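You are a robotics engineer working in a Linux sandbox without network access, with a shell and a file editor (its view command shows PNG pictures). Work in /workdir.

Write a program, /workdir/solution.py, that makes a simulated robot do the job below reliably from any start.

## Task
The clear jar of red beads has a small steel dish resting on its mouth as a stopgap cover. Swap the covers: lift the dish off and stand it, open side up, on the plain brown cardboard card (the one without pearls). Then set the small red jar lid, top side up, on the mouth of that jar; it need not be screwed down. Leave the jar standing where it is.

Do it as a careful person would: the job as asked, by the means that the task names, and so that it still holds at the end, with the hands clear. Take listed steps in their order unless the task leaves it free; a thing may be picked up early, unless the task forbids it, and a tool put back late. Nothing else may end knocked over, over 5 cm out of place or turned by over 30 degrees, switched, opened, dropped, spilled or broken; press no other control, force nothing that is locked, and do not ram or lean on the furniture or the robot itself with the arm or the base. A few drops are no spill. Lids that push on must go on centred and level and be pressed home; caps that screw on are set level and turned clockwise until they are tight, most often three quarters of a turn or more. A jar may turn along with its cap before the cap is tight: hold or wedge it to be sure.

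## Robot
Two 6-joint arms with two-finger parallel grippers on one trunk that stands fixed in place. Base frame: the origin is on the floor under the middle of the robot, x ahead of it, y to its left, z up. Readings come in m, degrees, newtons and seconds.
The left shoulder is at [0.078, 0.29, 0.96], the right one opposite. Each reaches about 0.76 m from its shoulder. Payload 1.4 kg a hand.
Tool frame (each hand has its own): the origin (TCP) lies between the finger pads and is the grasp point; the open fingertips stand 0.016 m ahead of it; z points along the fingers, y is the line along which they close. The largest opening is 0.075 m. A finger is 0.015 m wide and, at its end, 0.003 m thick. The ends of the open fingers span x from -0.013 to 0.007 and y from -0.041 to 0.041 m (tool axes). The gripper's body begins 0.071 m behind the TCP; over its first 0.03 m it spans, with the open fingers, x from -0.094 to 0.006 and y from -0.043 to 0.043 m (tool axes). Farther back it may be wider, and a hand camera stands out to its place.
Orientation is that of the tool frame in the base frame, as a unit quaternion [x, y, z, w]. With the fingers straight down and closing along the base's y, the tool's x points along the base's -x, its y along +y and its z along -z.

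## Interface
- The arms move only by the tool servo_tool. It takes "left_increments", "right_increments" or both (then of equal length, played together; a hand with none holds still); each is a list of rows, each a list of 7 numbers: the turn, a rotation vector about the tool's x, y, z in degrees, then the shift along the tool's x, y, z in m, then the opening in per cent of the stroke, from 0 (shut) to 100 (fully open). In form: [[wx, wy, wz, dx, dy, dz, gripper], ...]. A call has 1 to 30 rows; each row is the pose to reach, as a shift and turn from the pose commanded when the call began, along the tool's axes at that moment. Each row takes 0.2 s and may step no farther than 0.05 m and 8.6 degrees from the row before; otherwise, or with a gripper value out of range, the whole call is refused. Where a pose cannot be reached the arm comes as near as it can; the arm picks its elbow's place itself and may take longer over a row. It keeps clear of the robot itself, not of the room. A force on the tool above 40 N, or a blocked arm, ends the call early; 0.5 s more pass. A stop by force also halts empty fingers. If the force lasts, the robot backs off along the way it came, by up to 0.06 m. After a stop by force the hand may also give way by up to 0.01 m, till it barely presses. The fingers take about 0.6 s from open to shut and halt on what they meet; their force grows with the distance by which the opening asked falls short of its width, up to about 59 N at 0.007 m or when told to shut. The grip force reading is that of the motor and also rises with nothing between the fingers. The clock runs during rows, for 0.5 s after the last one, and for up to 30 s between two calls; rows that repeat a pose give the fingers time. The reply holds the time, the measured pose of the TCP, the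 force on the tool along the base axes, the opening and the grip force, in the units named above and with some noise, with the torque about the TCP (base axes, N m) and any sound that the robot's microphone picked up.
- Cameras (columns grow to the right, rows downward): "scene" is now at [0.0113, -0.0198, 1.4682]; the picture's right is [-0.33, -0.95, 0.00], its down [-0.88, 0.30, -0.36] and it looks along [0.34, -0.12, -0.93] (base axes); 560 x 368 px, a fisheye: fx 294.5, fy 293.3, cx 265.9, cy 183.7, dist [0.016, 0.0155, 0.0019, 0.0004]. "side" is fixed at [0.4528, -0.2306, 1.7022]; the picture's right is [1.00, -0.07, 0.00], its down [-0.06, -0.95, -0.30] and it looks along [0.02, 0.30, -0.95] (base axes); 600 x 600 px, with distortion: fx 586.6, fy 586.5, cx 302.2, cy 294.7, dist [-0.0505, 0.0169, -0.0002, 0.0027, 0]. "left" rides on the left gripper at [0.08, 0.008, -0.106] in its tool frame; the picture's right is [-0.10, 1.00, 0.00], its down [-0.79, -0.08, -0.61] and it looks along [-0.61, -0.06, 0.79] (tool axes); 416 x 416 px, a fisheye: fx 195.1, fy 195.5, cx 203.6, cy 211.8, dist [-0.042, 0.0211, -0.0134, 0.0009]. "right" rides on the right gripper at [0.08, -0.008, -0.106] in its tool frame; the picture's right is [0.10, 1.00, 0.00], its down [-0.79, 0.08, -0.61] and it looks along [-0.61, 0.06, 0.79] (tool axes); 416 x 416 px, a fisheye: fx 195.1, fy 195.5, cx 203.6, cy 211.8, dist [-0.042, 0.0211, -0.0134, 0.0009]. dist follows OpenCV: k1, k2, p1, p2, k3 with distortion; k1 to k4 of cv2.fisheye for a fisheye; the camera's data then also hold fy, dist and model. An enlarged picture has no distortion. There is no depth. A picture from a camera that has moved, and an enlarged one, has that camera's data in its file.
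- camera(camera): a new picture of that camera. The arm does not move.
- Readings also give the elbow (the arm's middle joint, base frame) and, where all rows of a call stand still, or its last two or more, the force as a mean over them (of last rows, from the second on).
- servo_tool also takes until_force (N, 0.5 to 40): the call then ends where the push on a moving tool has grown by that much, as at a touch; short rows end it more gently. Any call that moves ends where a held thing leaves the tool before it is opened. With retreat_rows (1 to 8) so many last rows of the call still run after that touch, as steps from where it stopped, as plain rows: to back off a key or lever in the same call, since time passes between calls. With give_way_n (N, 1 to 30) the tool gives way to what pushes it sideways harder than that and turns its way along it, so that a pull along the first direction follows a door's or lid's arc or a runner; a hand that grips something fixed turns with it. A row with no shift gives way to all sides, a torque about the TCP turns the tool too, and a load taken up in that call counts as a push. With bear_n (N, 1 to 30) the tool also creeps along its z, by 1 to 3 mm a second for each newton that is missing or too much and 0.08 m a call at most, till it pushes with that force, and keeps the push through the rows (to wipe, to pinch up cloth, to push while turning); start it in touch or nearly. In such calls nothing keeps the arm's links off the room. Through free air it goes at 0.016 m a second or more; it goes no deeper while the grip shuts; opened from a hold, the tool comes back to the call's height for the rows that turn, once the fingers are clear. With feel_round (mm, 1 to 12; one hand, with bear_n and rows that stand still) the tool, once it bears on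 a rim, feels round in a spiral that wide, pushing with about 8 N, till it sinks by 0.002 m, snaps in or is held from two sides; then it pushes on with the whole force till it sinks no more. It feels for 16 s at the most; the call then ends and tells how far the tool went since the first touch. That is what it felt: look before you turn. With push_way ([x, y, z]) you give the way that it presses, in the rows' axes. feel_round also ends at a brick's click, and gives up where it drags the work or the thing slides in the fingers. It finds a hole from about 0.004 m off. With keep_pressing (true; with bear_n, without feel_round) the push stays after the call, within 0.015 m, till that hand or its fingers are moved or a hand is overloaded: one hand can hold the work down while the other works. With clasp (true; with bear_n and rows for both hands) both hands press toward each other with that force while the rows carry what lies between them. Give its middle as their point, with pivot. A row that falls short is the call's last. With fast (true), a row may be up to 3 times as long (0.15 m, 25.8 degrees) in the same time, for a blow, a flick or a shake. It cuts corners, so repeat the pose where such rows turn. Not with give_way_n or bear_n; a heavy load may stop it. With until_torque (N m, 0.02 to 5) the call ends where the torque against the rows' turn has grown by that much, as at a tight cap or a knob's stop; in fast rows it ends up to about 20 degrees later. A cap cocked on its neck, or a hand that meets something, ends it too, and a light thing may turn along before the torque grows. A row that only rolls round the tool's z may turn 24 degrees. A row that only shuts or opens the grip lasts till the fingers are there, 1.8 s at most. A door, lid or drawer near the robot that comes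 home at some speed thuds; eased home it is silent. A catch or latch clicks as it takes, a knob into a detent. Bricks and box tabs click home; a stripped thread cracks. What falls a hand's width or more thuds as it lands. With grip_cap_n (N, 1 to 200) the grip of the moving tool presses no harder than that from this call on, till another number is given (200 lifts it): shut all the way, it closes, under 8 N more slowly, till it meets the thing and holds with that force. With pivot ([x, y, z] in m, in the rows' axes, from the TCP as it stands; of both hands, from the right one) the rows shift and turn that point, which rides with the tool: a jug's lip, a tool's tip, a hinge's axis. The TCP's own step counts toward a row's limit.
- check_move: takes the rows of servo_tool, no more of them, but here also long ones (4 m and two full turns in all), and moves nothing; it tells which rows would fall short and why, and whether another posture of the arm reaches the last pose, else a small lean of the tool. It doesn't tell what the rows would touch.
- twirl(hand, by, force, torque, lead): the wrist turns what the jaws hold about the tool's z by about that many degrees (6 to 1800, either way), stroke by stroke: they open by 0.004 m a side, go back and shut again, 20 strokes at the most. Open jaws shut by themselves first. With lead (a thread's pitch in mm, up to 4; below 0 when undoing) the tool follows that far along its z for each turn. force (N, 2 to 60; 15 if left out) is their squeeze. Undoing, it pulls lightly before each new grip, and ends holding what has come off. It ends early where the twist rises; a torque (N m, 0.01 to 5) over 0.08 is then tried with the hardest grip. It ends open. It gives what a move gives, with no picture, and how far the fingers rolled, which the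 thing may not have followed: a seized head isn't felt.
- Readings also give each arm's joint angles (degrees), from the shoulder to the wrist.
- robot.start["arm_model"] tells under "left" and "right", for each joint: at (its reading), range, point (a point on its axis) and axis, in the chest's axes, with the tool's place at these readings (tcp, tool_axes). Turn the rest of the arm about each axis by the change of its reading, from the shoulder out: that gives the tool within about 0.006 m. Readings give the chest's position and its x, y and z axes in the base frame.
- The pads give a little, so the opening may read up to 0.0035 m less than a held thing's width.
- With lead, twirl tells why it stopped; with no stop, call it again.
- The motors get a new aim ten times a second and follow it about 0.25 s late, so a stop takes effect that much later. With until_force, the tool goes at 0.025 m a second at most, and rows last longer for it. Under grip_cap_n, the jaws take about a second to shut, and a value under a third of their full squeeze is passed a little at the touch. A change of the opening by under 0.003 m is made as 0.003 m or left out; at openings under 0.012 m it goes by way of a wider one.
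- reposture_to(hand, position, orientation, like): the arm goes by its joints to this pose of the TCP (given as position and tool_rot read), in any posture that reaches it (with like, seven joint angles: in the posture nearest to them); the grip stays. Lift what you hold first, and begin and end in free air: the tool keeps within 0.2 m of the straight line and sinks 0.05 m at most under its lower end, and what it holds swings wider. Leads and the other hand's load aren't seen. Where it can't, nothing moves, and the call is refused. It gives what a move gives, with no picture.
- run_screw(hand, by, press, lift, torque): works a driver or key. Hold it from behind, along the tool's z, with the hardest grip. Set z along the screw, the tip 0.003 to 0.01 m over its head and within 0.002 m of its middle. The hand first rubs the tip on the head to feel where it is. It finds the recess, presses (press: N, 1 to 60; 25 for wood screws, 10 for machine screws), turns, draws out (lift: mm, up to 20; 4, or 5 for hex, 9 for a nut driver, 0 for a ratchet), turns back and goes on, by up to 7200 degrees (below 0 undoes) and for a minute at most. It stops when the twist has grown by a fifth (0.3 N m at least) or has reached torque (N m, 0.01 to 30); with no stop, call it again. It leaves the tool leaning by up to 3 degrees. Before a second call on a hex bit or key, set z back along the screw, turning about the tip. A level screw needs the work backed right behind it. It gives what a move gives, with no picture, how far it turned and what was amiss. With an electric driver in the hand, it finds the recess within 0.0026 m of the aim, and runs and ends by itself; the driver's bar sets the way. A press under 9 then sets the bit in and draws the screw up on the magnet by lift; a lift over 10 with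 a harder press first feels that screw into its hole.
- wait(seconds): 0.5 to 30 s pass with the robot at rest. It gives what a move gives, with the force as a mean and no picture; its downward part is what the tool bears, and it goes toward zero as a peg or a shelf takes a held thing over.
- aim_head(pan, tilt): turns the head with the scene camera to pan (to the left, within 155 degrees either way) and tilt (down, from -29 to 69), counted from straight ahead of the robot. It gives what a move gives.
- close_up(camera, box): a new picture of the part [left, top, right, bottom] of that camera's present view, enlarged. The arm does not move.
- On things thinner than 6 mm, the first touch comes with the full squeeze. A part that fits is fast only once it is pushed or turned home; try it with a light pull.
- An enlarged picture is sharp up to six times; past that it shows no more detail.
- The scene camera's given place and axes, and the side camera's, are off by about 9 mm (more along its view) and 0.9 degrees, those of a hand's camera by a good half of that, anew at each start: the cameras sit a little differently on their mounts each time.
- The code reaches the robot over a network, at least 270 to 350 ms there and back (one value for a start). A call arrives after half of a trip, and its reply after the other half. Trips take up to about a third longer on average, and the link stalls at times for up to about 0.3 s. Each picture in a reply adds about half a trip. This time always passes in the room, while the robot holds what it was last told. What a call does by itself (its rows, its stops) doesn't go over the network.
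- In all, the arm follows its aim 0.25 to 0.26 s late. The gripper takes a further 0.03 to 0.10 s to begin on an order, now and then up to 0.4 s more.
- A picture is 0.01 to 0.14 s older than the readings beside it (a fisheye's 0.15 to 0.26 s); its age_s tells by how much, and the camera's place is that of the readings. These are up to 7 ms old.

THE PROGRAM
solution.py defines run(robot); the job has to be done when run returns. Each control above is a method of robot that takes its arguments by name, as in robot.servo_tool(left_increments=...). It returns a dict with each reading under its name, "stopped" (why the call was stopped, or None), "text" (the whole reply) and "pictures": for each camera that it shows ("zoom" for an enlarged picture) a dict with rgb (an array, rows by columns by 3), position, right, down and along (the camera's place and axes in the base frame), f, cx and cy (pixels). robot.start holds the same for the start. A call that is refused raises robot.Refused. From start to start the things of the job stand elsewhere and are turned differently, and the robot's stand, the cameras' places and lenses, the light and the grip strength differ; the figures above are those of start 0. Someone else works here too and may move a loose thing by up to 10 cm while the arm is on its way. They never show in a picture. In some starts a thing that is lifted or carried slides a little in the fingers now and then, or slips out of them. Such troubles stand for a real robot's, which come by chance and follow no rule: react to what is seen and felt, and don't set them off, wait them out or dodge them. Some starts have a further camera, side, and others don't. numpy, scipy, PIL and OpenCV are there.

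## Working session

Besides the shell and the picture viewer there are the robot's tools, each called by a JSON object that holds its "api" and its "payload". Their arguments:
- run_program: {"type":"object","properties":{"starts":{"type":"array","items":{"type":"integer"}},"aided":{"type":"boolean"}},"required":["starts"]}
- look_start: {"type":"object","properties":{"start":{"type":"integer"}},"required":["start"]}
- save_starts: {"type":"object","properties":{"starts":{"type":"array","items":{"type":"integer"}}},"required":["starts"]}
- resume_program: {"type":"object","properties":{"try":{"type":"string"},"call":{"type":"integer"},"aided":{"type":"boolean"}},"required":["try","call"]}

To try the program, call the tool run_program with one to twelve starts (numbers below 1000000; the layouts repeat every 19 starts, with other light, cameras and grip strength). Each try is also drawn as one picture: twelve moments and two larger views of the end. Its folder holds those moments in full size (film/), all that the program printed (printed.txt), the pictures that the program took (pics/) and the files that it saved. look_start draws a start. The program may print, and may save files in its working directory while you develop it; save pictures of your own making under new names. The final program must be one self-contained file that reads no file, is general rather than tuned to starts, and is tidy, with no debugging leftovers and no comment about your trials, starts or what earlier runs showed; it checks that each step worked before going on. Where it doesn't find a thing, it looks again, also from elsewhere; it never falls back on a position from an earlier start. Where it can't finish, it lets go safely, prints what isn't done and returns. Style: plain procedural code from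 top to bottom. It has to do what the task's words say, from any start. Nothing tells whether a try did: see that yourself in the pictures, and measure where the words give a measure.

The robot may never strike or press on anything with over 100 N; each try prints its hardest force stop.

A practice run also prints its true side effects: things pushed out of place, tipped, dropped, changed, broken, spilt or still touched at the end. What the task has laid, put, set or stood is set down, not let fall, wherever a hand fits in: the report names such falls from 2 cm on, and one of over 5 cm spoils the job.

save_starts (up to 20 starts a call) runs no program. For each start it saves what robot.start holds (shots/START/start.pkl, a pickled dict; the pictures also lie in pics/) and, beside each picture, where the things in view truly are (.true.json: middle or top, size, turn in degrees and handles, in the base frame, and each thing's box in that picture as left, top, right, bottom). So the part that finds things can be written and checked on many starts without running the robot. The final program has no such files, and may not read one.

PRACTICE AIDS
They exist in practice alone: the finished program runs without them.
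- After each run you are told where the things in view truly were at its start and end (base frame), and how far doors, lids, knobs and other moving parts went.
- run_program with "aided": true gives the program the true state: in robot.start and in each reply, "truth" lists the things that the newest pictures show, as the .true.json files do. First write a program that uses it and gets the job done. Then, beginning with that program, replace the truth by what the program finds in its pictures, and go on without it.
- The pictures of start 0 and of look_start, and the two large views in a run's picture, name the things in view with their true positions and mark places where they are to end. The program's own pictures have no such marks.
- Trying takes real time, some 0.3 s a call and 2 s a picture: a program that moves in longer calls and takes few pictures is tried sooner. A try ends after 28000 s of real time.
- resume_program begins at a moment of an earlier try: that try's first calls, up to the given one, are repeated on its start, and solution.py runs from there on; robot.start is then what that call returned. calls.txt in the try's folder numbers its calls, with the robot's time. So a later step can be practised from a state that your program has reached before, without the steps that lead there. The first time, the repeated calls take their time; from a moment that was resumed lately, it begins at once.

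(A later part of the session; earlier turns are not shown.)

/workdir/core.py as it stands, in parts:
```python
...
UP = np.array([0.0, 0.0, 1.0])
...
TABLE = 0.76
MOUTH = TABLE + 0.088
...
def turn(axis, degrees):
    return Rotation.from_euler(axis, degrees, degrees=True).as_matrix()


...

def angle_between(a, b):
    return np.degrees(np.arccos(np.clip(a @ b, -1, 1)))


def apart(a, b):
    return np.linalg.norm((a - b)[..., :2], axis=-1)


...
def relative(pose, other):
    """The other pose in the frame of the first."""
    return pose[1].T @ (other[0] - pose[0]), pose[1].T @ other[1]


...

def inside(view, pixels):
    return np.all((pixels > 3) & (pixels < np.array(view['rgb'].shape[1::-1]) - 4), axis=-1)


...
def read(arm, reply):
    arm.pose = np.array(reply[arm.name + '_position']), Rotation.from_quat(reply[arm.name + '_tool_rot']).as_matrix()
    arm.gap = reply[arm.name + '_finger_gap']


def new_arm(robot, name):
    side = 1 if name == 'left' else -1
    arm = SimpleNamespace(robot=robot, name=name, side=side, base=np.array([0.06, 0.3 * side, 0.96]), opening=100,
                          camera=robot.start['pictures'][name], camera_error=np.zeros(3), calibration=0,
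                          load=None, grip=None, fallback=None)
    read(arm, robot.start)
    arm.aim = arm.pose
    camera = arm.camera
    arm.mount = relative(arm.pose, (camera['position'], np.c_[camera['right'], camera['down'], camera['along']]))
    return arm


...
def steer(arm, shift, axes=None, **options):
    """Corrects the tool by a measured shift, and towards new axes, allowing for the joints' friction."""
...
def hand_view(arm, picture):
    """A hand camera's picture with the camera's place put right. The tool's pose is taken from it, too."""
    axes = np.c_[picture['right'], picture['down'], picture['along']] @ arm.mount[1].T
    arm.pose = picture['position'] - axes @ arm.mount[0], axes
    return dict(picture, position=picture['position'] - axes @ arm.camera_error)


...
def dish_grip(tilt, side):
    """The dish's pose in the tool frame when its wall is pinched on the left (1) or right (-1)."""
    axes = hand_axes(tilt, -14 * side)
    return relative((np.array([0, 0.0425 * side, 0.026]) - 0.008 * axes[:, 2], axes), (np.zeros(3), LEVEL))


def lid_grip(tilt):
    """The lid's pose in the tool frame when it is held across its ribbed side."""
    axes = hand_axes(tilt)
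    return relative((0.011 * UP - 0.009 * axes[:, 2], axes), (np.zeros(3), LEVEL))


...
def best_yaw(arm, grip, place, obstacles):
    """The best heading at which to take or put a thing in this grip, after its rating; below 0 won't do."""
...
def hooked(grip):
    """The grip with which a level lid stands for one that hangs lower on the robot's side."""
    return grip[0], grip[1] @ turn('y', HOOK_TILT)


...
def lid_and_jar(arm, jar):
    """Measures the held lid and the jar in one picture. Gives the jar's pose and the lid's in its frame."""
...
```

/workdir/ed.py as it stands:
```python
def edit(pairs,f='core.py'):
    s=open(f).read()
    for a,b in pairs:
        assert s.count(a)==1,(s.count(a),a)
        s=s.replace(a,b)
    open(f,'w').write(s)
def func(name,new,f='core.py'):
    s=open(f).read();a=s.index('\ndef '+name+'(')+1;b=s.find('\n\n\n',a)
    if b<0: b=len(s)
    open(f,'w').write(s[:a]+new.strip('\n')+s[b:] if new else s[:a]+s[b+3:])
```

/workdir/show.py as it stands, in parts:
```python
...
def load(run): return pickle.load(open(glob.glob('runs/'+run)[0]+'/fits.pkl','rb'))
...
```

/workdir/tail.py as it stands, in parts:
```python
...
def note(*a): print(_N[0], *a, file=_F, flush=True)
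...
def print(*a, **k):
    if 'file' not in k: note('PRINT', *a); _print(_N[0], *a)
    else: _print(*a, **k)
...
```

{"api": "run_program", "payload": {"starts": [35,36,40,47,58,69]}}

```text
start 35: the program ran to its end; ended at 135 s after 108 calls; force stops 0; side effects: none; picture: runs/014_start35/film.png
truly, at the start (base frame, m): steel dish middle [0.549, 0.052, 0.865], turned -32.0 degrees; plain winding card middle [0.37, 0.268, 0.761], turned -152.0 degrees; jar lid middle [0.633, -0.018, 0.766], turned -45.0 degrees; red bead jar middle [0.549, 0.052, 0.804], turned -32.0 degrees; teal floss middle [0.347, 0.446, 0.761]; upper front lock middle [0.608, 0.37, 0.831], turned to -0.0 degrees (shut 0.0, open 80.0); teal floss reel middle [0.272, 0.491, 0.786], turned -45.0 degrees; lower front lock middle [0.603, 0.364, 0.805], turned to -0.0 degrees (shut 0.0, open 80.0); front leg foot section middle [0.618, 0.381, 0.846], slid to -0.0 (shut 0.0, open 0.15); front tripod leg middle [0.635, 0.4, 0.919], turned to -0.0 degrees (shut -1.0, open 16.0); glass bowl middle [0.69, 0.281, 0.784], turned -45.0 degrees; tripod middle [0.672, 0.439, 0.951], turned -45.0 degrees; tilt lock knob middle [0.652, 0.442, 1.096], turned to 0.0 degrees (shut 0.0, open 120.0); gold thread reel middle [0.503, 0.537, 0.786], turned -45.0 degrees; pan head middle [0.674, 0.44, 1.083], turned to -0.0 degrees (shut 0.0, open 90.0); tassel floss middle [0.703, 0.141, 0.763]
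truly, at the end (base frame, m): steel dish middle [0.372, 0.269, 0.779], turned -28.0 degrees; plain winding card middle [0.37, 0.268, 0.761], turned -151.0 degrees; jar lid middle [0.548, 0.052, 0.848], turned -68.0 degrees; red bead jar middle [0.548, 0.052, 0.804], turned -31.0 degrees; teal floss reel middle [0.272, 0.491, 0.786], turned -45.0 degrees; teal floss middle [0.347, 0.446, 0.761]; winder spindle middle [0.255, 0.594, 0.784], turned to 0.0 degrees (shut 0.0, open 360.0); winder crank middle [0.196, 0.653, 0.781], turned to 0.0 degrees (shut 0.0, open 360.0); gold thread reel middle [0.503, 0.537, 0.786], turned -45.0 degrees; thimble middle [0.308, 0.718, 0.771], turned -45.0 degrees; gold thread middle [0.514, 0.534, 0.76]; front tripod leg middle [0.635, 0.4, 0.919], turned to -0.0 degrees (shut -1.0, open 16.0); tilt lock knob middle [0.652, 0.442, 1.096], turned to 0.0 degrees (shut 0.0, open 120.0)
truly, parts that move: upper front lock turns from 0 (shut) to 80 (open) degrees: -0 at the start, -0 to -0 on the way, -0 at the end; lower front lock turns from 0 (shut) to 80 (open) degrees: -0 at the start, -0 to -0 on the way, -0 at the end; front leg foot section slides from 0 (shut) to 150 (open) mm: -0 at the start, -0 to -0 on the way, -0 at the end; front tripod leg turns from -1 (shut) to 16 (open) degrees: -0 at the start, -0 to -0 on the way, -0 at the end; tilt lock knob turns from 0 (shut) to 120 (open) degrees: 0 at the start, 0 to 0 on the way, 0 at the end; pan head turns from 0 (shut) to 90 (open) degrees: -0 at the start, -0 to -0 on the way, -0 at the end; winder spindle turns from 0 (shut) to 360 (open) degrees: 0 at the start, 0 to 0 on the way, 0 at the end; winder crank turns from 0 (shut) to 360 (open) degrees: 0 at the start,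 0 to 0 on the way, 0 at the end
Done: the dish stands on the card and the lid sits on the jar.

start 36: the program ran to its end; ended at 128 s after 106 calls; force stops 0; side effects: none; picture: runs/014_start36/film.png
truly, at the start (base frame, m): steel dish middle [0.45, 0.072, 0.865], turned 104.0 degrees; plain winding card middle [0.405, 0.246, 0.761], turned -37.0 degrees; jar lid middle [0.633, -0.138, 0.766], turned -45.0 degrees; red bead jar middle [0.45, 0.072, 0.804], turned 104.0 degrees; teal floss middle [0.347, 0.376, 0.761]; teal floss reel middle [0.272, 0.421, 0.786], turned -45.0 degrees; upper front lock middle [0.608, 0.3, 0.831], turned to -0.0 degrees (shut 0.0, open 80.0); lower front lock middle [0.603, 0.294, 0.805], turned to -0.0 degrees (shut 0.0, open 80.0); front leg section middle [0.623, 0.316, 0.867], slid to -0.0 (shut 0.0, open 0.15); front leg foot section middle [0.618, 0.311, 0.846], slid to -0.0 (shut 0.0, open 0.15); front tripod leg middle [0.635, 0.329, 0.919], turned to -0.0 degrees (shut -1.0, open 16.0); front leg brace middle [0.644, 0.339, 0.846], turned to 0.0 degrees (shut -2.0, open 60.0); gold thread reel middle [0.503, 0.467, 0.786], turned -45.0 degrees; winder spindle middle [0.254, 0.523, 0.784], turned to 0.0 degrees (shut 0.0, open 360.0); tilt lock knob middle [0.652, 0.371, 1.096], turned to 0.0 degrees (shut 0.0, open 120.0); tripod middle [0.672, 0.368, 0.951], turned -45.0 degrees
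truly, at the end (base frame, m): steel dish middle [0.403, 0.247, 0.779], turned 130.0 degrees; plain winding card middle [0.405, 0.246, 0.761], turned -37.0 degrees; jar lid middle [0.451, 0.073, 0.848], turned -18.0 degrees; red bead jar middle [0.451, 0.073, 0.804], turned 105.0 degrees; teal floss reel middle [0.272, 0.421, 0.786], turned -45.0 degrees; winder spindle middle [0.254, 0.523, 0.784], turned to 0.0 degrees (shut 0.0, open 360.0); winder crank middle [0.195, 0.582, 0.781], turned to 0.0 degrees (shut 0.0, open 360.0); teal floss middle [0.347, 0.376, 0.761]; thimble middle [0.307, 0.647, 0.771], turned -45.0 degrees; gold thread reel middle [0.503, 0.467, 0.786], turned -45.0 degrees; gold thread middle [0.514, 0.464, 0.76]; teaspoon middle [0.343, 0.711, 0.767], turned -33.0 degrees; front tripod leg middle [0.635, 0.329, 0.919], turned to -0.0 degrees (shut -1.0, open 16.0); tilt lock knob middle [0.652, 0.371, 1.096], turned to 0.0 degrees (shut 0.0, open 120.0); front leg section middle [0.623, 0.316, 0.867], slid to -0.0 (shut 0.0, open 0.15)
truly, parts that move: upper front lock turns from 0 (shut) to 80 (open) degrees: -0 at the start, -0 to -0 on the way, -0 at the end; lower front lock turns from 0 (shut) to 80 (open) degrees: -0 at the start, -0 to -0 on the way, -0 at the end; front leg section slides from 0 (shut) to 150 (open) mm: -0 at the start, -0 to -0 on the way, -0 at the end; front leg foot section slides from 0 (shut) to 150 (open) mm: -0 at the start, -0 to -0 on the way, -0 at the end; front tripod leg turns from -1 (shut) to 16 (open) degrees: -0 at the start, -0 to -0 on the way, -0 at the end; front leg brace turns from -2 (shut) to 60 (open) degrees: 0 at the start, 0 to 0 on the way, 0 at the end; winder spindle turns from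 0 (shut) to 360 (open) degrees: 0 at the start, 0 to 0 on the way, 0 at the end; tilt lock knob turns from 0 (shut) to 120 (open) degrees: 0 at the start, 0 to 0 on the way, 0 at the end
Done: the dish stands on the card and the lid sits on the jar.

start 40: the program ran to its end; ended at 129 s after 103 calls; force stops 0; side effects: none; picture: runs/014_start40/film.png
truly, at the start (base frame, m): steel dish middle [0.363, 0.011, 0.865], turned -10.0 degrees; plain winding card middle [0.327, 0.157, 0.761], turned -139.0 degrees; jar lid middle [0.572, -0.148, 0.766], turned -45.0 degrees; red bead jar middle [0.363, 0.011, 0.804], turned -11.0 degrees; teal floss middle [0.276, 0.376, 0.761]; upper front lock middle [0.537, 0.3, 0.831], turned to -0.0 degrees (shut 0.0, open 80.0); teal floss reel middle [0.202, 0.421, 0.786], turned -45.0 degrees; front leg section middle [0.552, 0.316, 0.867], slid to -0.0 (shut 0.0, open 0.15); front tripod leg middle [0.564, 0.329, 0.919], turned to -0.0 degrees (shut -1.0, open 16.0); lower front lock middle [0.532, 0.294, 0.805], turned to -0.0 degrees (shut 0.0, open 80.0); front leg foot section middle [0.548, 0.31, 0.846], slid to -0.0 (shut 0.0, open 0.15); tassel floss middle [0.632, 0.071, 0.763]; tassel floss middle [0.632, 0.069, 0.761]; tilt lock knob middle [0.581, 0.371, 1.096], turned to 0.0 degrees (shut 0.0, open 120.0); tassel floss middle [0.634, 0.069, 0.762]; tassel floss middle [0.634, 0.071, 0.763]
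truly, at the end (base frame, m): steel dish middle [0.327, 0.157, 0.779], turned 11.0 degrees; plain winding card middle [0.327, 0.157, 0.761], turned -139.0 degrees; jar lid middle [0.363, 0.011, 0.848], turned -30.0 degrees; red bead jar middle [0.363, 0.011, 0.804], turned -10.0 degrees; teal floss reel middle [0.202, 0.421, 0.786], turned -45.0 degrees; winder spindle middle [0.184, 0.523, 0.784], turned to 0.0 degrees (shut 0.0, open 360.0); teal floss middle [0.276, 0.376, 0.761]; winder crank middle [0.125, 0.582, 0.781], turned to 0.0 degrees (shut 0.0, open 360.0); gold thread reel middle [0.432, 0.466, 0.786], turned -45.0 degrees; gold thread middle [0.443, 0.464, 0.76]; thimble middle [0.237, 0.647, 0.771], turned -45.0 degrees; tilt lock knob middle [0.581, 0.371, 1.096], turned to 0.0 degrees (shut 0.0, open 120.0); front tripod leg middle [0.564, 0.329, 0.919], turned to -0.0 degrees (shut -1.0, open 16.0); front leg section middle [0.552, 0.316, 0.867], slid to -0.0 (shut 0.0, open 0.15); left tripod leg middle [0.586, 0.423, 0.919], turned to -0.0 degrees (shut -1.0, open 16.0); tripod middle [0.601, 0.368, 0.951], turned -45.0 degrees
truly, parts that move: upper front lock turns from 0 (shut) to 80 (open) degrees: -0 at the start, -0 to -0 on the way, -0 at the end; front leg section slides from 0 (shut) to 150 (open) mm: -0 at the start, -0 to -0 on the way, -0 at the end; front tripod leg turns from -1 (shut) to 16 (open) degrees: -0 at the start, -0 to -0 on the way, -0 at the end; lower front lock turns from 0 (shut) to 80 (open) degrees: -0 at the start, -0 to -0 on the way, -0 at the end; front leg foot section slides from 0 (shut) to 150 (open) mm: -0 at the start, -0 to -0 on the way, -0 at the end; tilt lock knob turns from 0 (shut) to 120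 (open) degrees: 0 at the start, 0 to 0 on the way, 0 at the end; winder spindle turns from 0 (shut) to 360 (open) degrees: 0 at the start, 0 to 0 on the way, 0 at the end; winder crank turns from 0 (shut) to 360 (open) degrees: 0 at the start, 0 to 0 on the way, 0 at the end
Done: the dish stands on the card and the lid sits on the jar.

start 47: the program ran to its end; ended at 137 s after 109 calls; force stops 0; side effects: none; picture: runs/014_start47/film.png
truly, at the start (base frame, m): steel dish middle [0.486, 0.075, 0.865], turned -153.0 degrees; plain winding card middle [0.354, 0.136, 0.761], turned 64.0 degrees; jar lid middle [0.596, -0.054, 0.766], turned -45.0 degrees; red bead jar middle [0.486, 0.075, 0.804], turned -153.0 degrees; teal floss middle [0.311, 0.411, 0.761]; upper front lock middle [0.573, 0.335, 0.831], turned to -0.0 degrees (shut 0.0, open 80.0); front tripod leg middle [0.6, 0.364, 0.919], turned to -0.0 degrees (shut -1.0, open 16.0); front leg foot section middle [0.583, 0.346, 0.846], slid to -0.0 (shut 0.0, open 0.15); lower front lock middle [0.567, 0.329, 0.805], turned to -0.0 degrees (shut 0.0, open 80.0); teal floss reel middle [0.237, 0.456, 0.786], turned -45.0 degrees; tripod middle [0.636, 0.403, 0.951], turned -45.0 degrees; tilt lock knob middle [0.616, 0.407, 1.096], turned to 0.0 degrees (shut 0.0, open 120.0); gold thread reel middle [0.468, 0.502, 0.786], turned -45.0 degrees; pan head middle [0.638, 0.405, 1.083], turned to -0.0 degrees (shut 0.0, open 90.0); glass bowl middle [0.655, 0.246, 0.784], turned -45.0 degrees; left tripod leg middle [0.622, 0.459, 0.919], turned to -0.0 degrees (shut -1.0, open 16.0)
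truly, at the end (base frame, m): steel dish middle [0.352, 0.139, 0.779], turned -150.0 degrees; plain winding card middle [0.354, 0.136, 0.761], turned 64.0 degrees; jar lid middle [0.486, 0.074, 0.848], turned -29.0 degrees; red bead jar middle [0.486, 0.074, 0.804], turned -154.0 degrees; teal floss reel middle [0.237, 0.456, 0.786], turned -45.0 degrees; winder spindle middle [0.219, 0.559, 0.784], turned to 0.0 degrees (shut 0.0, open 360.0); teal floss middle [0.311, 0.411, 0.761]; turn counter pointer middle [0.263, 0.595, 0.778], turned to 0.0 degrees (shut 0.0, open 360.0); winder crank middle [0.16, 0.618, 0.781], turned to 0.0 degrees (shut 0.0, open 360.0); gold thread reel middle [0.468, 0.502, 0.786], turned -45.0 degrees; thimble middle [0.272, 0.682, 0.771], turned -45.0 degrees; gold thread middle [0.479, 0.499, 0.76]; front tripod leg middle [0.6, 0.364, 0.919], turned to -0.0 degrees (shut -1.0, open 16.0); tilt lock knob middle [0.616, 0.407, 1.096], turned to 0.0 degrees (shut 0.0, open 120.0); front leg section middle [0.587, 0.352, 0.867], slid to -0.0 (shut 0.0, open 0.15); front leg foot section middle [0.583, 0.346, 0.846], slid to -0.0 (shut 0.0, open 0.15)
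truly, parts that move: upper front lock turns from 0 (shut) to 80 (open) degrees: -0 at the start, -0 to -0 on the way, -0 at the end; front tripod leg turns from -1 (shut) to 16 (open) degrees: -0 at the start, -0 to -0 on the way, -0 at the end; front leg foot section slides from 0 (shut) to 150 (open) mm: -0 at the start, -0 to -0 on the way, -0 at the end; lower front lock turns from 0 (shut) to 80 (open) degrees: -0 at the start, -0 to -0 on the way, -0 at the end; tilt lock knob turns from 0 (shut) to 120 (open) degrees: 0 at the start, 0 to 0 on the way, 0 at the end; pan head turns from 0 (shut) to 90 (open) degrees: -0 at the start, -0 to -0 on the way, -0 at the end; left tripod leg turns from -1 (shut) to 16 (open) degrees: -0 at the start, -0 to -0 on the way, -0 at the end; winder spindle turns from 0 (shut) to 360 (open) degrees: 0 at the start, 0 to 0 on the way, 0 at the end
Done: the dish stands on the card and the lid sits on the jar.

start 58: the program ran to its end; ended at 132 s after 104 calls; force stops 0; side effects: none; picture: runs/014_start58/film.png
truly, at the start (base frame, m): steel dish middle [0.501, -0.037, 0.865], turned 1.0 degrees; plain winding card middle [0.463, 0.166, 0.761], turned -117.0 degrees; jar lid middle [0.612, -0.18, 0.766], turned -45.0 degrees; red bead jar middle [0.501, -0.037, 0.804], turned 1.0 degrees; teal floss middle [0.382, 0.34, 0.761]; teal floss reel middle [0.308, 0.385, 0.786], turned -45.0 degrees; upper front lock middle [0.644, 0.264, 0.831], turned to -0.0 degrees (shut 0.0, open 80.0)
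truly, at the end (base frame, m): steel dish middle [0.465, 0.165, 0.779], turned 6.0 degrees; plain winding card middle [0.463, 0.166, 0.761], turned -117.0 degrees; jar lid middle [0.501, -0.036, 0.848], turned -26.0 degrees; red bead jar middle [0.501, -0.036, 0.804], turned 1.0 degrees; teal floss reel middle [0.308, 0.385, 0.786], turned -45.0 degrees; winder spindle middle [0.29, 0.488, 0.784], turned to 0.0 degrees (shut 0.0, open 360.0); winder crank middle [0.231, 0.547, 0.781], turned to 0.0 degrees (shut 0.0, open 360.0); teal floss middle [0.382, 0.34, 0.761]; thimble middle [0.343, 0.612, 0.771], turned -45.0 degrees; teaspoon middle [0.378, 0.675, 0.767], turned -33.0 degrees; gold thread reel middle [0.539, 0.431, 0.786], turned -45.0 degrees; gold thread middle [0.55, 0.428, 0.76]
truly, parts that move: upper front lock turns from 0 (shut) to 80 (open) degrees: -0 at the start, -0 to -0 on the way, -0 at the end; winder spindle turns from 0 (shut) to 360 (open) degrees: 0 at the start, 0 to 0 on the way, 0 at the end; winder crank turns from 0 (shut) to 360 (open) degrees: 0 at the start, 0 to 0 on the way, 0 at the end; lower front lock turns from 0 (shut) to 80 (open) degrees: -0 at the start, -0 to -0 on the way, -0 at the end; front leg section slides from 0 (shut) to 150 (open) mm: -0 at the start, -0 to -0 on the way, -0 at the end; front leg foot section slides from 0 (shut) to 150 (open) mm: -0 at the start, -0 to -0 on the way, -0 at the end; front tripod leg turns from -1 (shut) to 16 (open) degrees: -0 at the start, -0 to -0 on the way, -0 at the end; front leg brace turns from -2 (shut) to 60 (open) degrees: 0 at the start, 0 to 0 on the way, 0 at the end
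Done: the dish stands on the card and the lid sits on the jar.

start 69: the program ran to its end; ended at 142 s after 113 calls; force stops 0; side effects: none; picture: runs/014_start69/film.png
truly, at the start (base frame, m): steel dish middle [0.465, -0.04, 0.865], turned 27.0 degrees; plain winding card middle [0.412, 0.281, 0.761], turned -121.0 degrees; jar lid middle [0.551, -0.056, 0.766], turned -45.0 degrees; red bead jar middle [0.465, -0.04, 0.804], turned 27.0 degrees; teal floss middle [0.311, 0.411, 0.761]; upper front lock middle [0.573, 0.335, 0.831], turned to -0.0 degrees (shut 0.0, open 80.0); lower front lock middle [0.567, 0.329, 0.805], turned to -0.0 degrees (shut 0.0, open 80.0); front leg section middle [0.587, 0.352, 0.867], slid to -0.0 (shut 0.0, open 0.15); front leg foot section middle [0.583, 0.346, 0.846], slid to -0.0 (shut 0.0, open 0.15); front tripod leg middle [0.6, 0.364, 0.919], turned to -0.0 degrees (shut -1.0, open 16.0); teal floss reel middle [0.237, 0.456, 0.786], turned -45.0 degrees; front leg brace middle [0.609, 0.374, 0.846], turned to 0.0 degrees (shut -2.0, open 60.0); glass bowl middle [0.655, 0.246, 0.784], turned -45.0 degrees; tassel floss middle [0.667, 0.106, 0.763]; tassel floss middle [0.668, 0.104, 0.761]; tassel floss middle [0.67, 0.107, 0.763]
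truly, at the end (base frame, m): steel dish middle [0.413, 0.284, 0.779], turned 59.0 degrees; plain winding card middle [0.412, 0.281, 0.761], turned -121.0 degrees; jar lid middle [0.465, -0.04, 0.848], turned -47.0 degrees; red bead jar middle [0.465, -0.04, 0.804], turned 28.0 degrees; teal floss reel middle [0.237, 0.456, 0.786], turned -45.0 degrees; teal floss middle [0.311, 0.411, 0.761]; winder spindle middle [0.219, 0.559, 0.784], turned to 0.0 degrees (shut 0.0, open 360.0); winder crank middle [0.16, 0.618, 0.781], turned to 0.0 degrees (shut 0.0, open 360.0); gold thread reel middle [0.468, 0.502, 0.786], turned -45.0 degrees; thimble middle [0.272, 0.682, 0.771], turned -45.0 degrees; gold thread middle [0.479, 0.499, 0.76]; front tripod leg middle [0.6, 0.364, 0.919], turned to -0.0 degrees (shut -1.0, open 16.0); tilt lock knob middle [0.616, 0.407, 1.096], turned to 0.0 degrees (shut 0.0, open 120.0); front leg section middle [0.587, 0.352, 0.867], slid to -0.0 (shut 0.0, open 0.15); upper front lock middle [0.573, 0.335, 0.831], turned to -0.0 degrees (shut 0.0, open 80.0); front leg foot section middle [0.583, 0.346, 0.846], slid to -0.0 (shut 0.0, open 0.15)
truly, parts that move: upper front lock turns from 0 (shut) to 80 (open) degrees: -0 at the start, -0 to -0 on the way, -0 at the end; lower front lock turns from 0 (shut) to 80 (open) degrees: -0 at the start, -0 to -0 on the way, -0 at the end; front leg section slides from 0 (shut) to 150 (open) mm: -0 at the start, -0 to -0 on the way, -0 at the end; front leg foot section slides from 0 (shut) to 150 (open) mm: -0 at the start, -0 to -0 on the way, -0 at the end; front tripod leg turns from -1 (shut) to 16 (open) degrees: -0 at the start, -0 to -0 on the way, -0 at the end; front leg brace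 turns from -2 (shut) to 60 (open) degrees: 0 at the start, 0 to 0 on the way, 0 at the end; winder spindle turns from 0 (shut) to 360 (open) degrees: 0 at the start, 0 to 0 on the way, 0 at the end; winder crank turns from 0 (shut) to 360 (open) degrees: 0 at the start, 0 to 0 on the way, 0 at the end
Done: the dish stands on the card and the lid sits on the jar.
```

View /workdir/runs/014_start35/film.png

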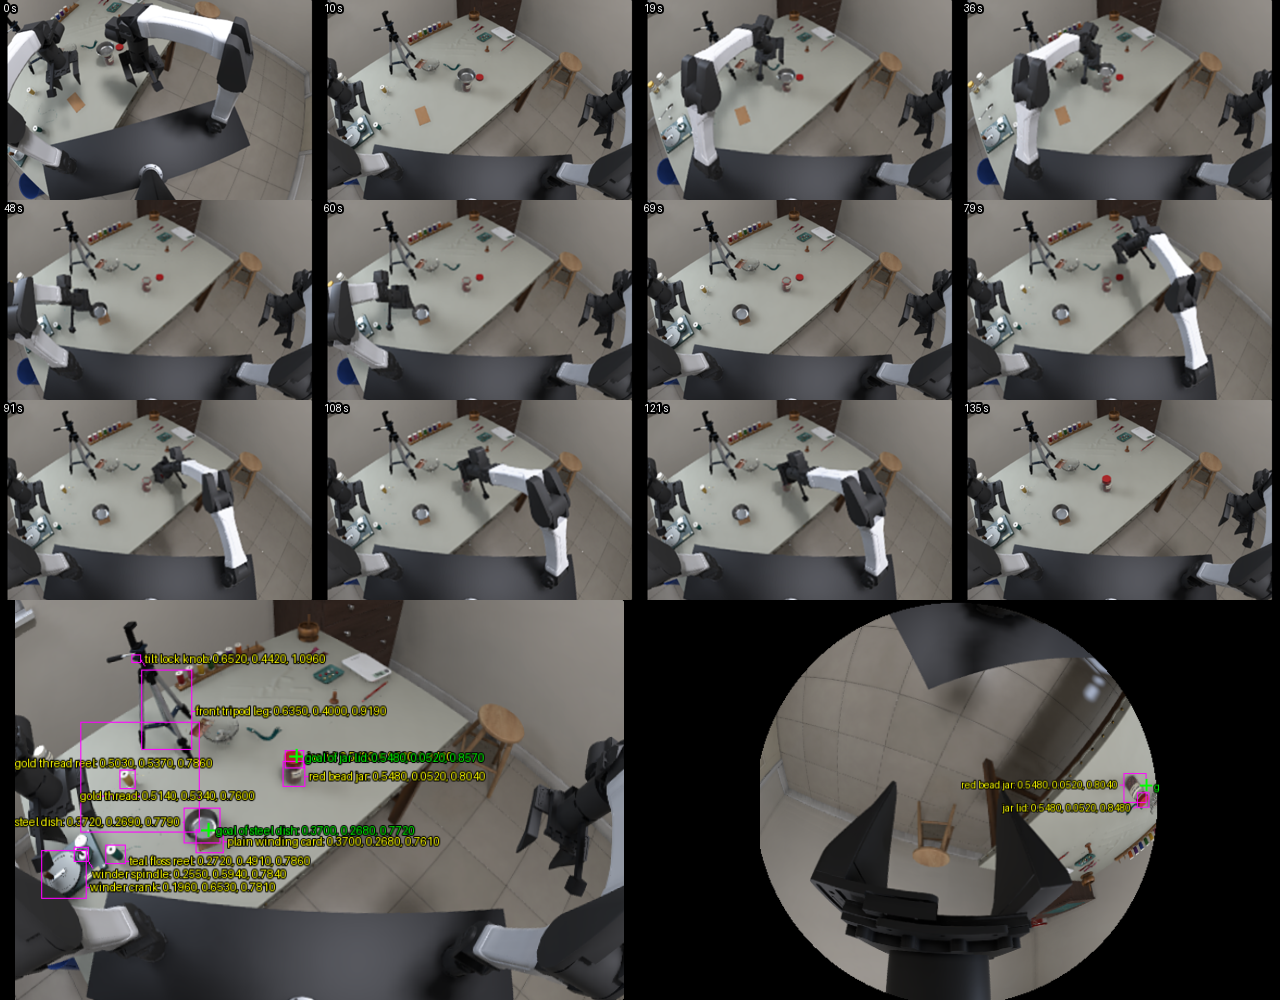

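```bash
cd /workdir && python - <<'E'
import pickle
L=pickle.load(open('lay.pkl','rb'))
print(type(L), (list(L.items())[0] if isinstance(L,dict) else L[0]))
E
ls runs/014_start35; du -sh runs; df -h /workdir | tail -1
```

```text
<class 'dict'> (0, {'steel dish': {'name': 'steel dish', 'centre': [0.576, 0.026, 0.865], 'size': [0.09, 0.088, 0.035], 'yaw': -131.0, 'tilt': 0, 'foot_top_z': [0.848, 0.883], 'box': [152, 265, 181, 294]}, 'plain winding card': {'name': 'plain winding card', 'centre': [0.428, 0.139, 0.761], 'size': [0.1, 0.06, 0.002], 'yaw': -42.0, 'tilt': 0, 'foot_top_z': [0.76, 0.762], 'box': [175, 161, 228, 211]}, 'jar lid': {'name': 'jar lid', 'centre': [0.706, -0.157, 0.766], 'size': [0.046, 0.046, 0.013], 'yaw': -45.0, 'tilt': 0, 'foot_top_z': [0.76, 0.773]}, 'red bead jar': {'name': 'red bead jar', 'centre': [0.576, 0.026, 0.804], 'size': [0.054, 0.054, 0.088], 'yaw': -131.0, 'tilt': 0, 'foot_top_z': [0.76, 0.848], 'box': [151, 236, 175, 268]}, 'teal floss reel': {'name': 'teal floss reel', 'centre': [0.413, 0.421, 0.786], 'size': [0.027, 0.027, 0.052], 'yaw': -45.0, 'tilt': 0, 'foot_top_z': [0.76, 0.812], 'box': [320, 163, 344, 189]}, 'teal floss': {'name': 'teal floss', 'centre': [0.488, 0.376, 0.761], 'corners': [[0.545, 0.424, 0.76], [0.424, 0.41, 0.782], [0.462, 0.317, 0.76], [0.565, 0.4, 0.76]], 'top_z': 0.782, 'box': [280, 175, 327, 222]}, 'winder spindle': {'name': 'winder spindle', 'centre': [0.396, 0.523, 0.784], 'moves': 'turns', 'axis': [0.0, 0.0, 1.0], 'pivot': [0.396, 0.523, 0.76], 'now': 0.0, 'shut_open': [0.0, 360.0], 'box': [354, 156, 375, 180]}})
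calls.txt
film
film.png
pics
printed.txt
solution.py
1.6G	runs
/dev/vda        252G  3.1G   79G   4% /
```

```bash
cd /workdir && cat > sl.py <<'E'
import sys,glob,pickle,numpy as np
from core import *
np.set_printoptions(precision=1,suppress=True)
for d in sorted(sum([glob.glob('runs/'+a) for a in sys.argv[1:]],[])):
    out=[]
    for i,e in enumerate(pickle.load(open(d+'/fits.pkl','rb'))):
        if e['who']=='wide' or e['share']<.55: continue
        m=np.linalg.norm(e['pose'][0]-e['guess'][0])*1000; a=angle_between(e['pose'][1][:,2],e['guess'][1][:,2])
        if e['who'].startswith('check_load') and (m>1.5 or a>2): out.append('%s#%d %.1fmm %.0fdeg'%(e['kind'],i,m,a))
        if e['who'].startswith('sight') and m>22: out.append('MOVED %s#%d %.0fmm'%(e['kind'],i,m))
    print(d,out)
E
python sl.py '009*' '010*' '012*' '013*'
```

```text
runs/009_start2 ['MOVED dish#5 27mm', 'dish#11 4.1mm 2deg']
runs/009_start9 ['dish#11 2.9mm 0deg', 'lid#42 1.8mm 0deg', 'lid#44 1.7mm 0deg']
runs/010_start0 ['dish#11 3.3mm 0deg', 'MOVED lid#23 30mm']
runs/010_start10 ['MOVED dish#5 23mm', 'dish#11 2.8mm 1deg', 'MOVED card#12 23mm', 'MOVED lid#38 38mm', 'MOVED lid#53 25mm', 'MOVED lid#68 32mm']
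runs/010_start13 ['MOVED dish#8 36mm', 'dish#13 2.0mm 2deg', 'MOVED card#14 24mm', 'lid#58 1.9mm 0deg', 'MOVED lid#79 28mm', 'MOVED jar#87 29mm', 'lid#102 1.6mm 0deg']
runs/010_start18 ['lid#36 1.7mm 0deg', 'lid#42 1.7mm 0deg']
runs/010_start6 ['dish#11 5.0mm 1deg', 'dish#13 2.1mm 1deg', 'lid#58 2.2mm 0deg']
runs/010_start7 ['dish#11 4.1mm 0deg']
runs/012_start0 ['dish#16 4.5mm 3deg', 'lid#36 1.7mm 0deg']
runs/012_start1 ['dish#13 5.6mm 2deg']
runs/012_start10 ['MOVED dish#6 23mm', 'dish#16 5.0mm 1deg', 'MOVED dish#22 25mm', 'lid#43 0.1mm 2deg', 'lid#45 0.7mm 2deg', 'lid#47 1.0mm 2deg', 'lid#49 1.1mm 3deg', 'lid#51 0.1mm 3deg', 'lid#53 0.1mm 3deg']
runs/012_start13 ['MOVED dish#10 26mm', 'dish#16 2.4mm 0deg', 'dish#18 1.6mm 0deg', 'MOVED jar#36 22mm']
runs/012_start3 ['dish#12 4.1mm 1deg', 'lid#55 0.2mm 2deg', 'lid#57 0.3mm 2deg', 'lid#59 0.1mm 3deg', 'lid#61 0.6mm 4deg', 'lid#63 0.5mm 3deg', 'MOVED lid#82 53mm']
runs/012_start6 ['dish#12 3.0mm 1deg']
runs/013_start23 ['dish#12 3.6mm 1deg', 'MOVED lid#23 28mm']
runs/013_start24 ['dish#12 6.1mm 2deg', 'lid#29 1.5mm 0deg', 'MOVED jar#30 27mm', 'lid#39 0.2mm 2deg', 'lid#41 0.1mm 2deg', 'lid#43 0.0mm 2deg', 'lid#45 0.2mm 2deg', 'lid#47 0.2mm 2deg', 'lid#49 0.2mm 3deg']
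runs/013_start27 ['dish#12 4.3mm 3deg', 'lid#37 0.1mm 2deg', 'lid#39 0.1mm 2deg', 'lid#41 0.2mm 2deg', 'lid#43 0.1mm 3deg', 'lid#45 0.0mm 3deg', 'lid#47 0.1mm 3deg', 'lid#49 0.3mm 3deg', 'lid#51 0.1mm 3deg']
runs/013_start3 ['dish#13 7.5mm 1deg', 'lid#50 0.2mm 2deg']
runs/013_start30 ['dish#12 3.4mm 1deg']
runs/013_start31 ['dish#13 2.0mm 1deg']
runs/013_start33 ['dish#12 3.5mm 1deg', 'lid#30 1.7mm 0deg', 'lid#42 0.1mm 2deg', 'lid#44 0.1mm 3deg', 'lid#46 0.2mm 3deg', 'lid#48 0.1mm 3deg', 'lid#50 0.9mm 3deg', 'lid#52 0.8mm 3deg']
runs/013_start34 ['dish#13 4.4mm 3deg', 'dish#15 1.5mm 4deg', 'MOVED lid#25 23mm']
```

```bash
cd /workdir && cat > pl.py <<'E'
import pickle,numpy as np
from types import SimpleNamespace
from core import *
L=pickle.load(open('lay.pkl','rb'))
arms=[SimpleNamespace(name=n,side=s,base=np.array([.06,.3*s,.96])) for n,s in (('left',1),('right',-1))]
def lidplan(lid,jar,dish):
    ob=[(jar,.03),(dish+.04*UP,.05)];P=[];T=[]
    for arm in arms:
        for tilt in range(20,48,3):
            g=lid_grip(tilt);take,_=best_yaw(arm,g,lid,ob);put,_=best_yaw(arm,hooked(g),jar,[])
            P.append((min(take,put),take,put,arm.name,tilt))
    return max(P),max(p[1] for p in P),max(p[2] for p in P)
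def dishplan(jar,card):
    ob=[(jar,.03)];P=[]
    for arm in arms:
        for tilt in range(15,46,5):
            for side in (1,-1):
                g=dish_grip(tilt,side);take,_=best_yaw(arm,g,jar,[]);put,_=best_yaw(arm,g,card,ob)
                P.append((min(take,put),take,put,arm.name,tilt))
    return max(P),max(p[1] for p in P),max(p[2] for p in P)
rng=np.random.default_rng(0)
if __name__=='__main__':
  for k in range(19):
    t=L[k];lid=np.r_[t['jar lid']['centre'][:2],TABLE];jar=np.r_[t['red bead jar']['centre'][:2],MOUTH];card=np.r_[t['plain winding card']['centre'][:2],TABLE]
    s='%2d lid %3.0f dish %3.0f |'%(k,lidplan(lid,jar,card)[0][0],dishplan(jar,card)[0][0])
    for what in ('lid','jar','card'):
        r=''
        for a in range(0,360,60):
            d=.08*turn('z',a)[:,0]
            l,j,c=lid+d*(what=='lid'),jar+d*(what=='jar'),card+d*(what=='card')
            if apart(l,j)<.06 or apart(j,c)<.085: r+='_';continue
            ps=([lidplan(l,j,c)] if what!='card' else [])+([dishplan(j,c)] if what!='lid' else [])
            r+='.' if min(p[0][0] for p in ps)>0 else 's' if min(min(p[1:]) for p in ps)>0 else 'X'
        s+=' %s %s'%(what,r)
    print(s,flush=True)
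E
time python pl.py
```

```text
 0 lid  21 dish  40 | lid XX...X jar ...... card ......
 1 lid  40 dish  40 | lid ...... jar ...... card ......
 2 lid  40 dish  40 | lid ...... jar .._... card ....._
 3 lid  40 dish  40 | lid ...... jar ...... card ......
 4 lid  40 dish  40 | lid ...... jar ...... card ......
 5 lid  40 dish  40 | lid ...... jar ..__.. card _...._
 6 lid  40 dish  40 | lid ...... jar ...... card ......
 7 lid  36 dish  40 | lid .X_... jar ....X_ card ......
 8 lid  33 dish  37 | lid XX.... jar ...... card ......
 9 lid  40 dish  40 | lid ...... jar ..._.. card _.....
10 lid  26 dish  37 | lid XXX... jar .....X card ......
11 lid  40 dish  40 | lid ...... jar .._... card ....._
12 lid  10 dish  40 | lid ..._.. jar _..... card ......
13 lid   9 dish  18 | lid ...... jar Xs...X card ......
14 lid  40 dish  40 | lid ...... jar .....X card ......
15 lid  40 dish  40 | lid ...... jar ..__.. card _...._
16 lid  14 dish  40 | lid X._... jar ....._ card ......
17 lid  40 dish  40 | lid ...... jar ...... card ......
18 lid  37 dish  40 | lid X.s..s jar .....s card ......
real	0m42.002s
user	0m42.167s
sys	0m0.036s
```

```bash
cd /workdir && python - <<'E'
from ed import *
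edit([("""def angle_between(a, b):
    return np.degrees(np.arccos(np.clip(a @ b, -1, 1)))""","""def angle_between(a, b):
    return np.degrees(np.arctan2(np.linalg.norm(np.cross(a, b)), a @ b))"""),
("""def inside(view, pixels):""","""def camera_axes(view):
    return Rotation.from_matrix(np.c_[view['right'], view['down'], view['along']]).as_matrix()


def inside(view, pixels):"""),
("""    camera = arm.camera
    arm.mount = relative(arm.pose, (camera['position'], np.c_[camera['right'], camera['down'], camera['along']]))
""","""    arm.mount = relative(arm.pose, (arm.camera['position'], camera_axes(arm.camera)))
"""),
("    axes = np.c_[picture['right'], picture['down'], picture['along']] @ arm.mount[1].T","    axes = camera_axes(picture) @ arm.mount[1].T"),
])
E
cat > fault.py <<'E'

# ---- fault injection (practice only)
_FAULT = [None]
_locate, _move2, _run2, _hook = locate, move, run, hook_lid_on
def locate(arms, known, kind, heights):
    pose = _locate(arms, known, kind, heights)
    f = _FAULT[0]
    if f and f[0] == 'shift' and f[1] == kind:
        _FAULT[0] = None; note('FAULT', f)
        known[kind] = pose = pose[0] + np.array([f[2], f[3], 0]), pose[1]
    return pose
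_moves = [0]
def move(arm, pose, **k):
    f = _FAULT[0]
    if f and f[0] == 'drop' and arm.load == f[1]:
        _moves[0] += 1
        if _moves[0] == f[2]:
            _FAULT[0] = None; note('FAULT', f)
            load, arm.load = arm.load, None
            _move2(arm, (arm.aim[0] + f[3] * (pose[0] - arm.aim[0]), arm.aim[1]), pace=0.02)
            _move2(arm, arm.aim, opening=30 if load == 'dish' else 75, hold=1)
            _move2(arm, arm.aim, opening=0, hold=3)
            arm.load = load
    _move2(arm, pose, **k)
def hook_lid_on(arm, jar):
    f = _FAULT[0]
    if f and f[0] == 'cock':
        _FAULT[0] = None; note('FAULT', f)
        for _ in range(12):
            jar, (off, axes) = lid_and_jar(arm, jar)
            if off[2] < 0.004: break
            steer(arm, jar[1] @ (np.array([f[1], f[2], max(off[2] - 0.01, 0.001)]) - off))
        return jar, True
    return _hook(arm, jar)
def run(robot):
    for t in robot.start['truth']:
        if t['name'] in ('steel dish', 'red bead jar'):
            _FAULT[0] = min(_FAULTS, key=lambda e: np.linalg.norm(np.array(e[0]) - t['centre'][:2]))[1]
    print('fault', _FAULT[0])
    _run2(robot)
E
cat > mk.py <<'E'
import sys,pickle
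L=pickle.load(open('lay.pkl','rb'))
F=eval(sys.argv[1])
open('solution.py','w').write(open('core.py').read()+open('tail.py').read()+open('fault.py').read()+'_FAULTS = %r\n'%[(L[k%19]['steel dish']['centre'][:2],f) for k,f in F.items()])
E
python mk.py "{1:('shift','card',.07,-.07),4:('shift','jar',-.07,-.07),13:('shift','dish',-.08,.05),5:('shift','lid',-.03,.095),17:('drop','dish',1,.6),9:('drop','dish',2,.7),11:('drop','lid',1,.8),15:('drop','lid',3,.5),14:('cock',-.005,.0)}" && python -c "import solution" && rm -f notes.txt
```

```text
(no output)
```

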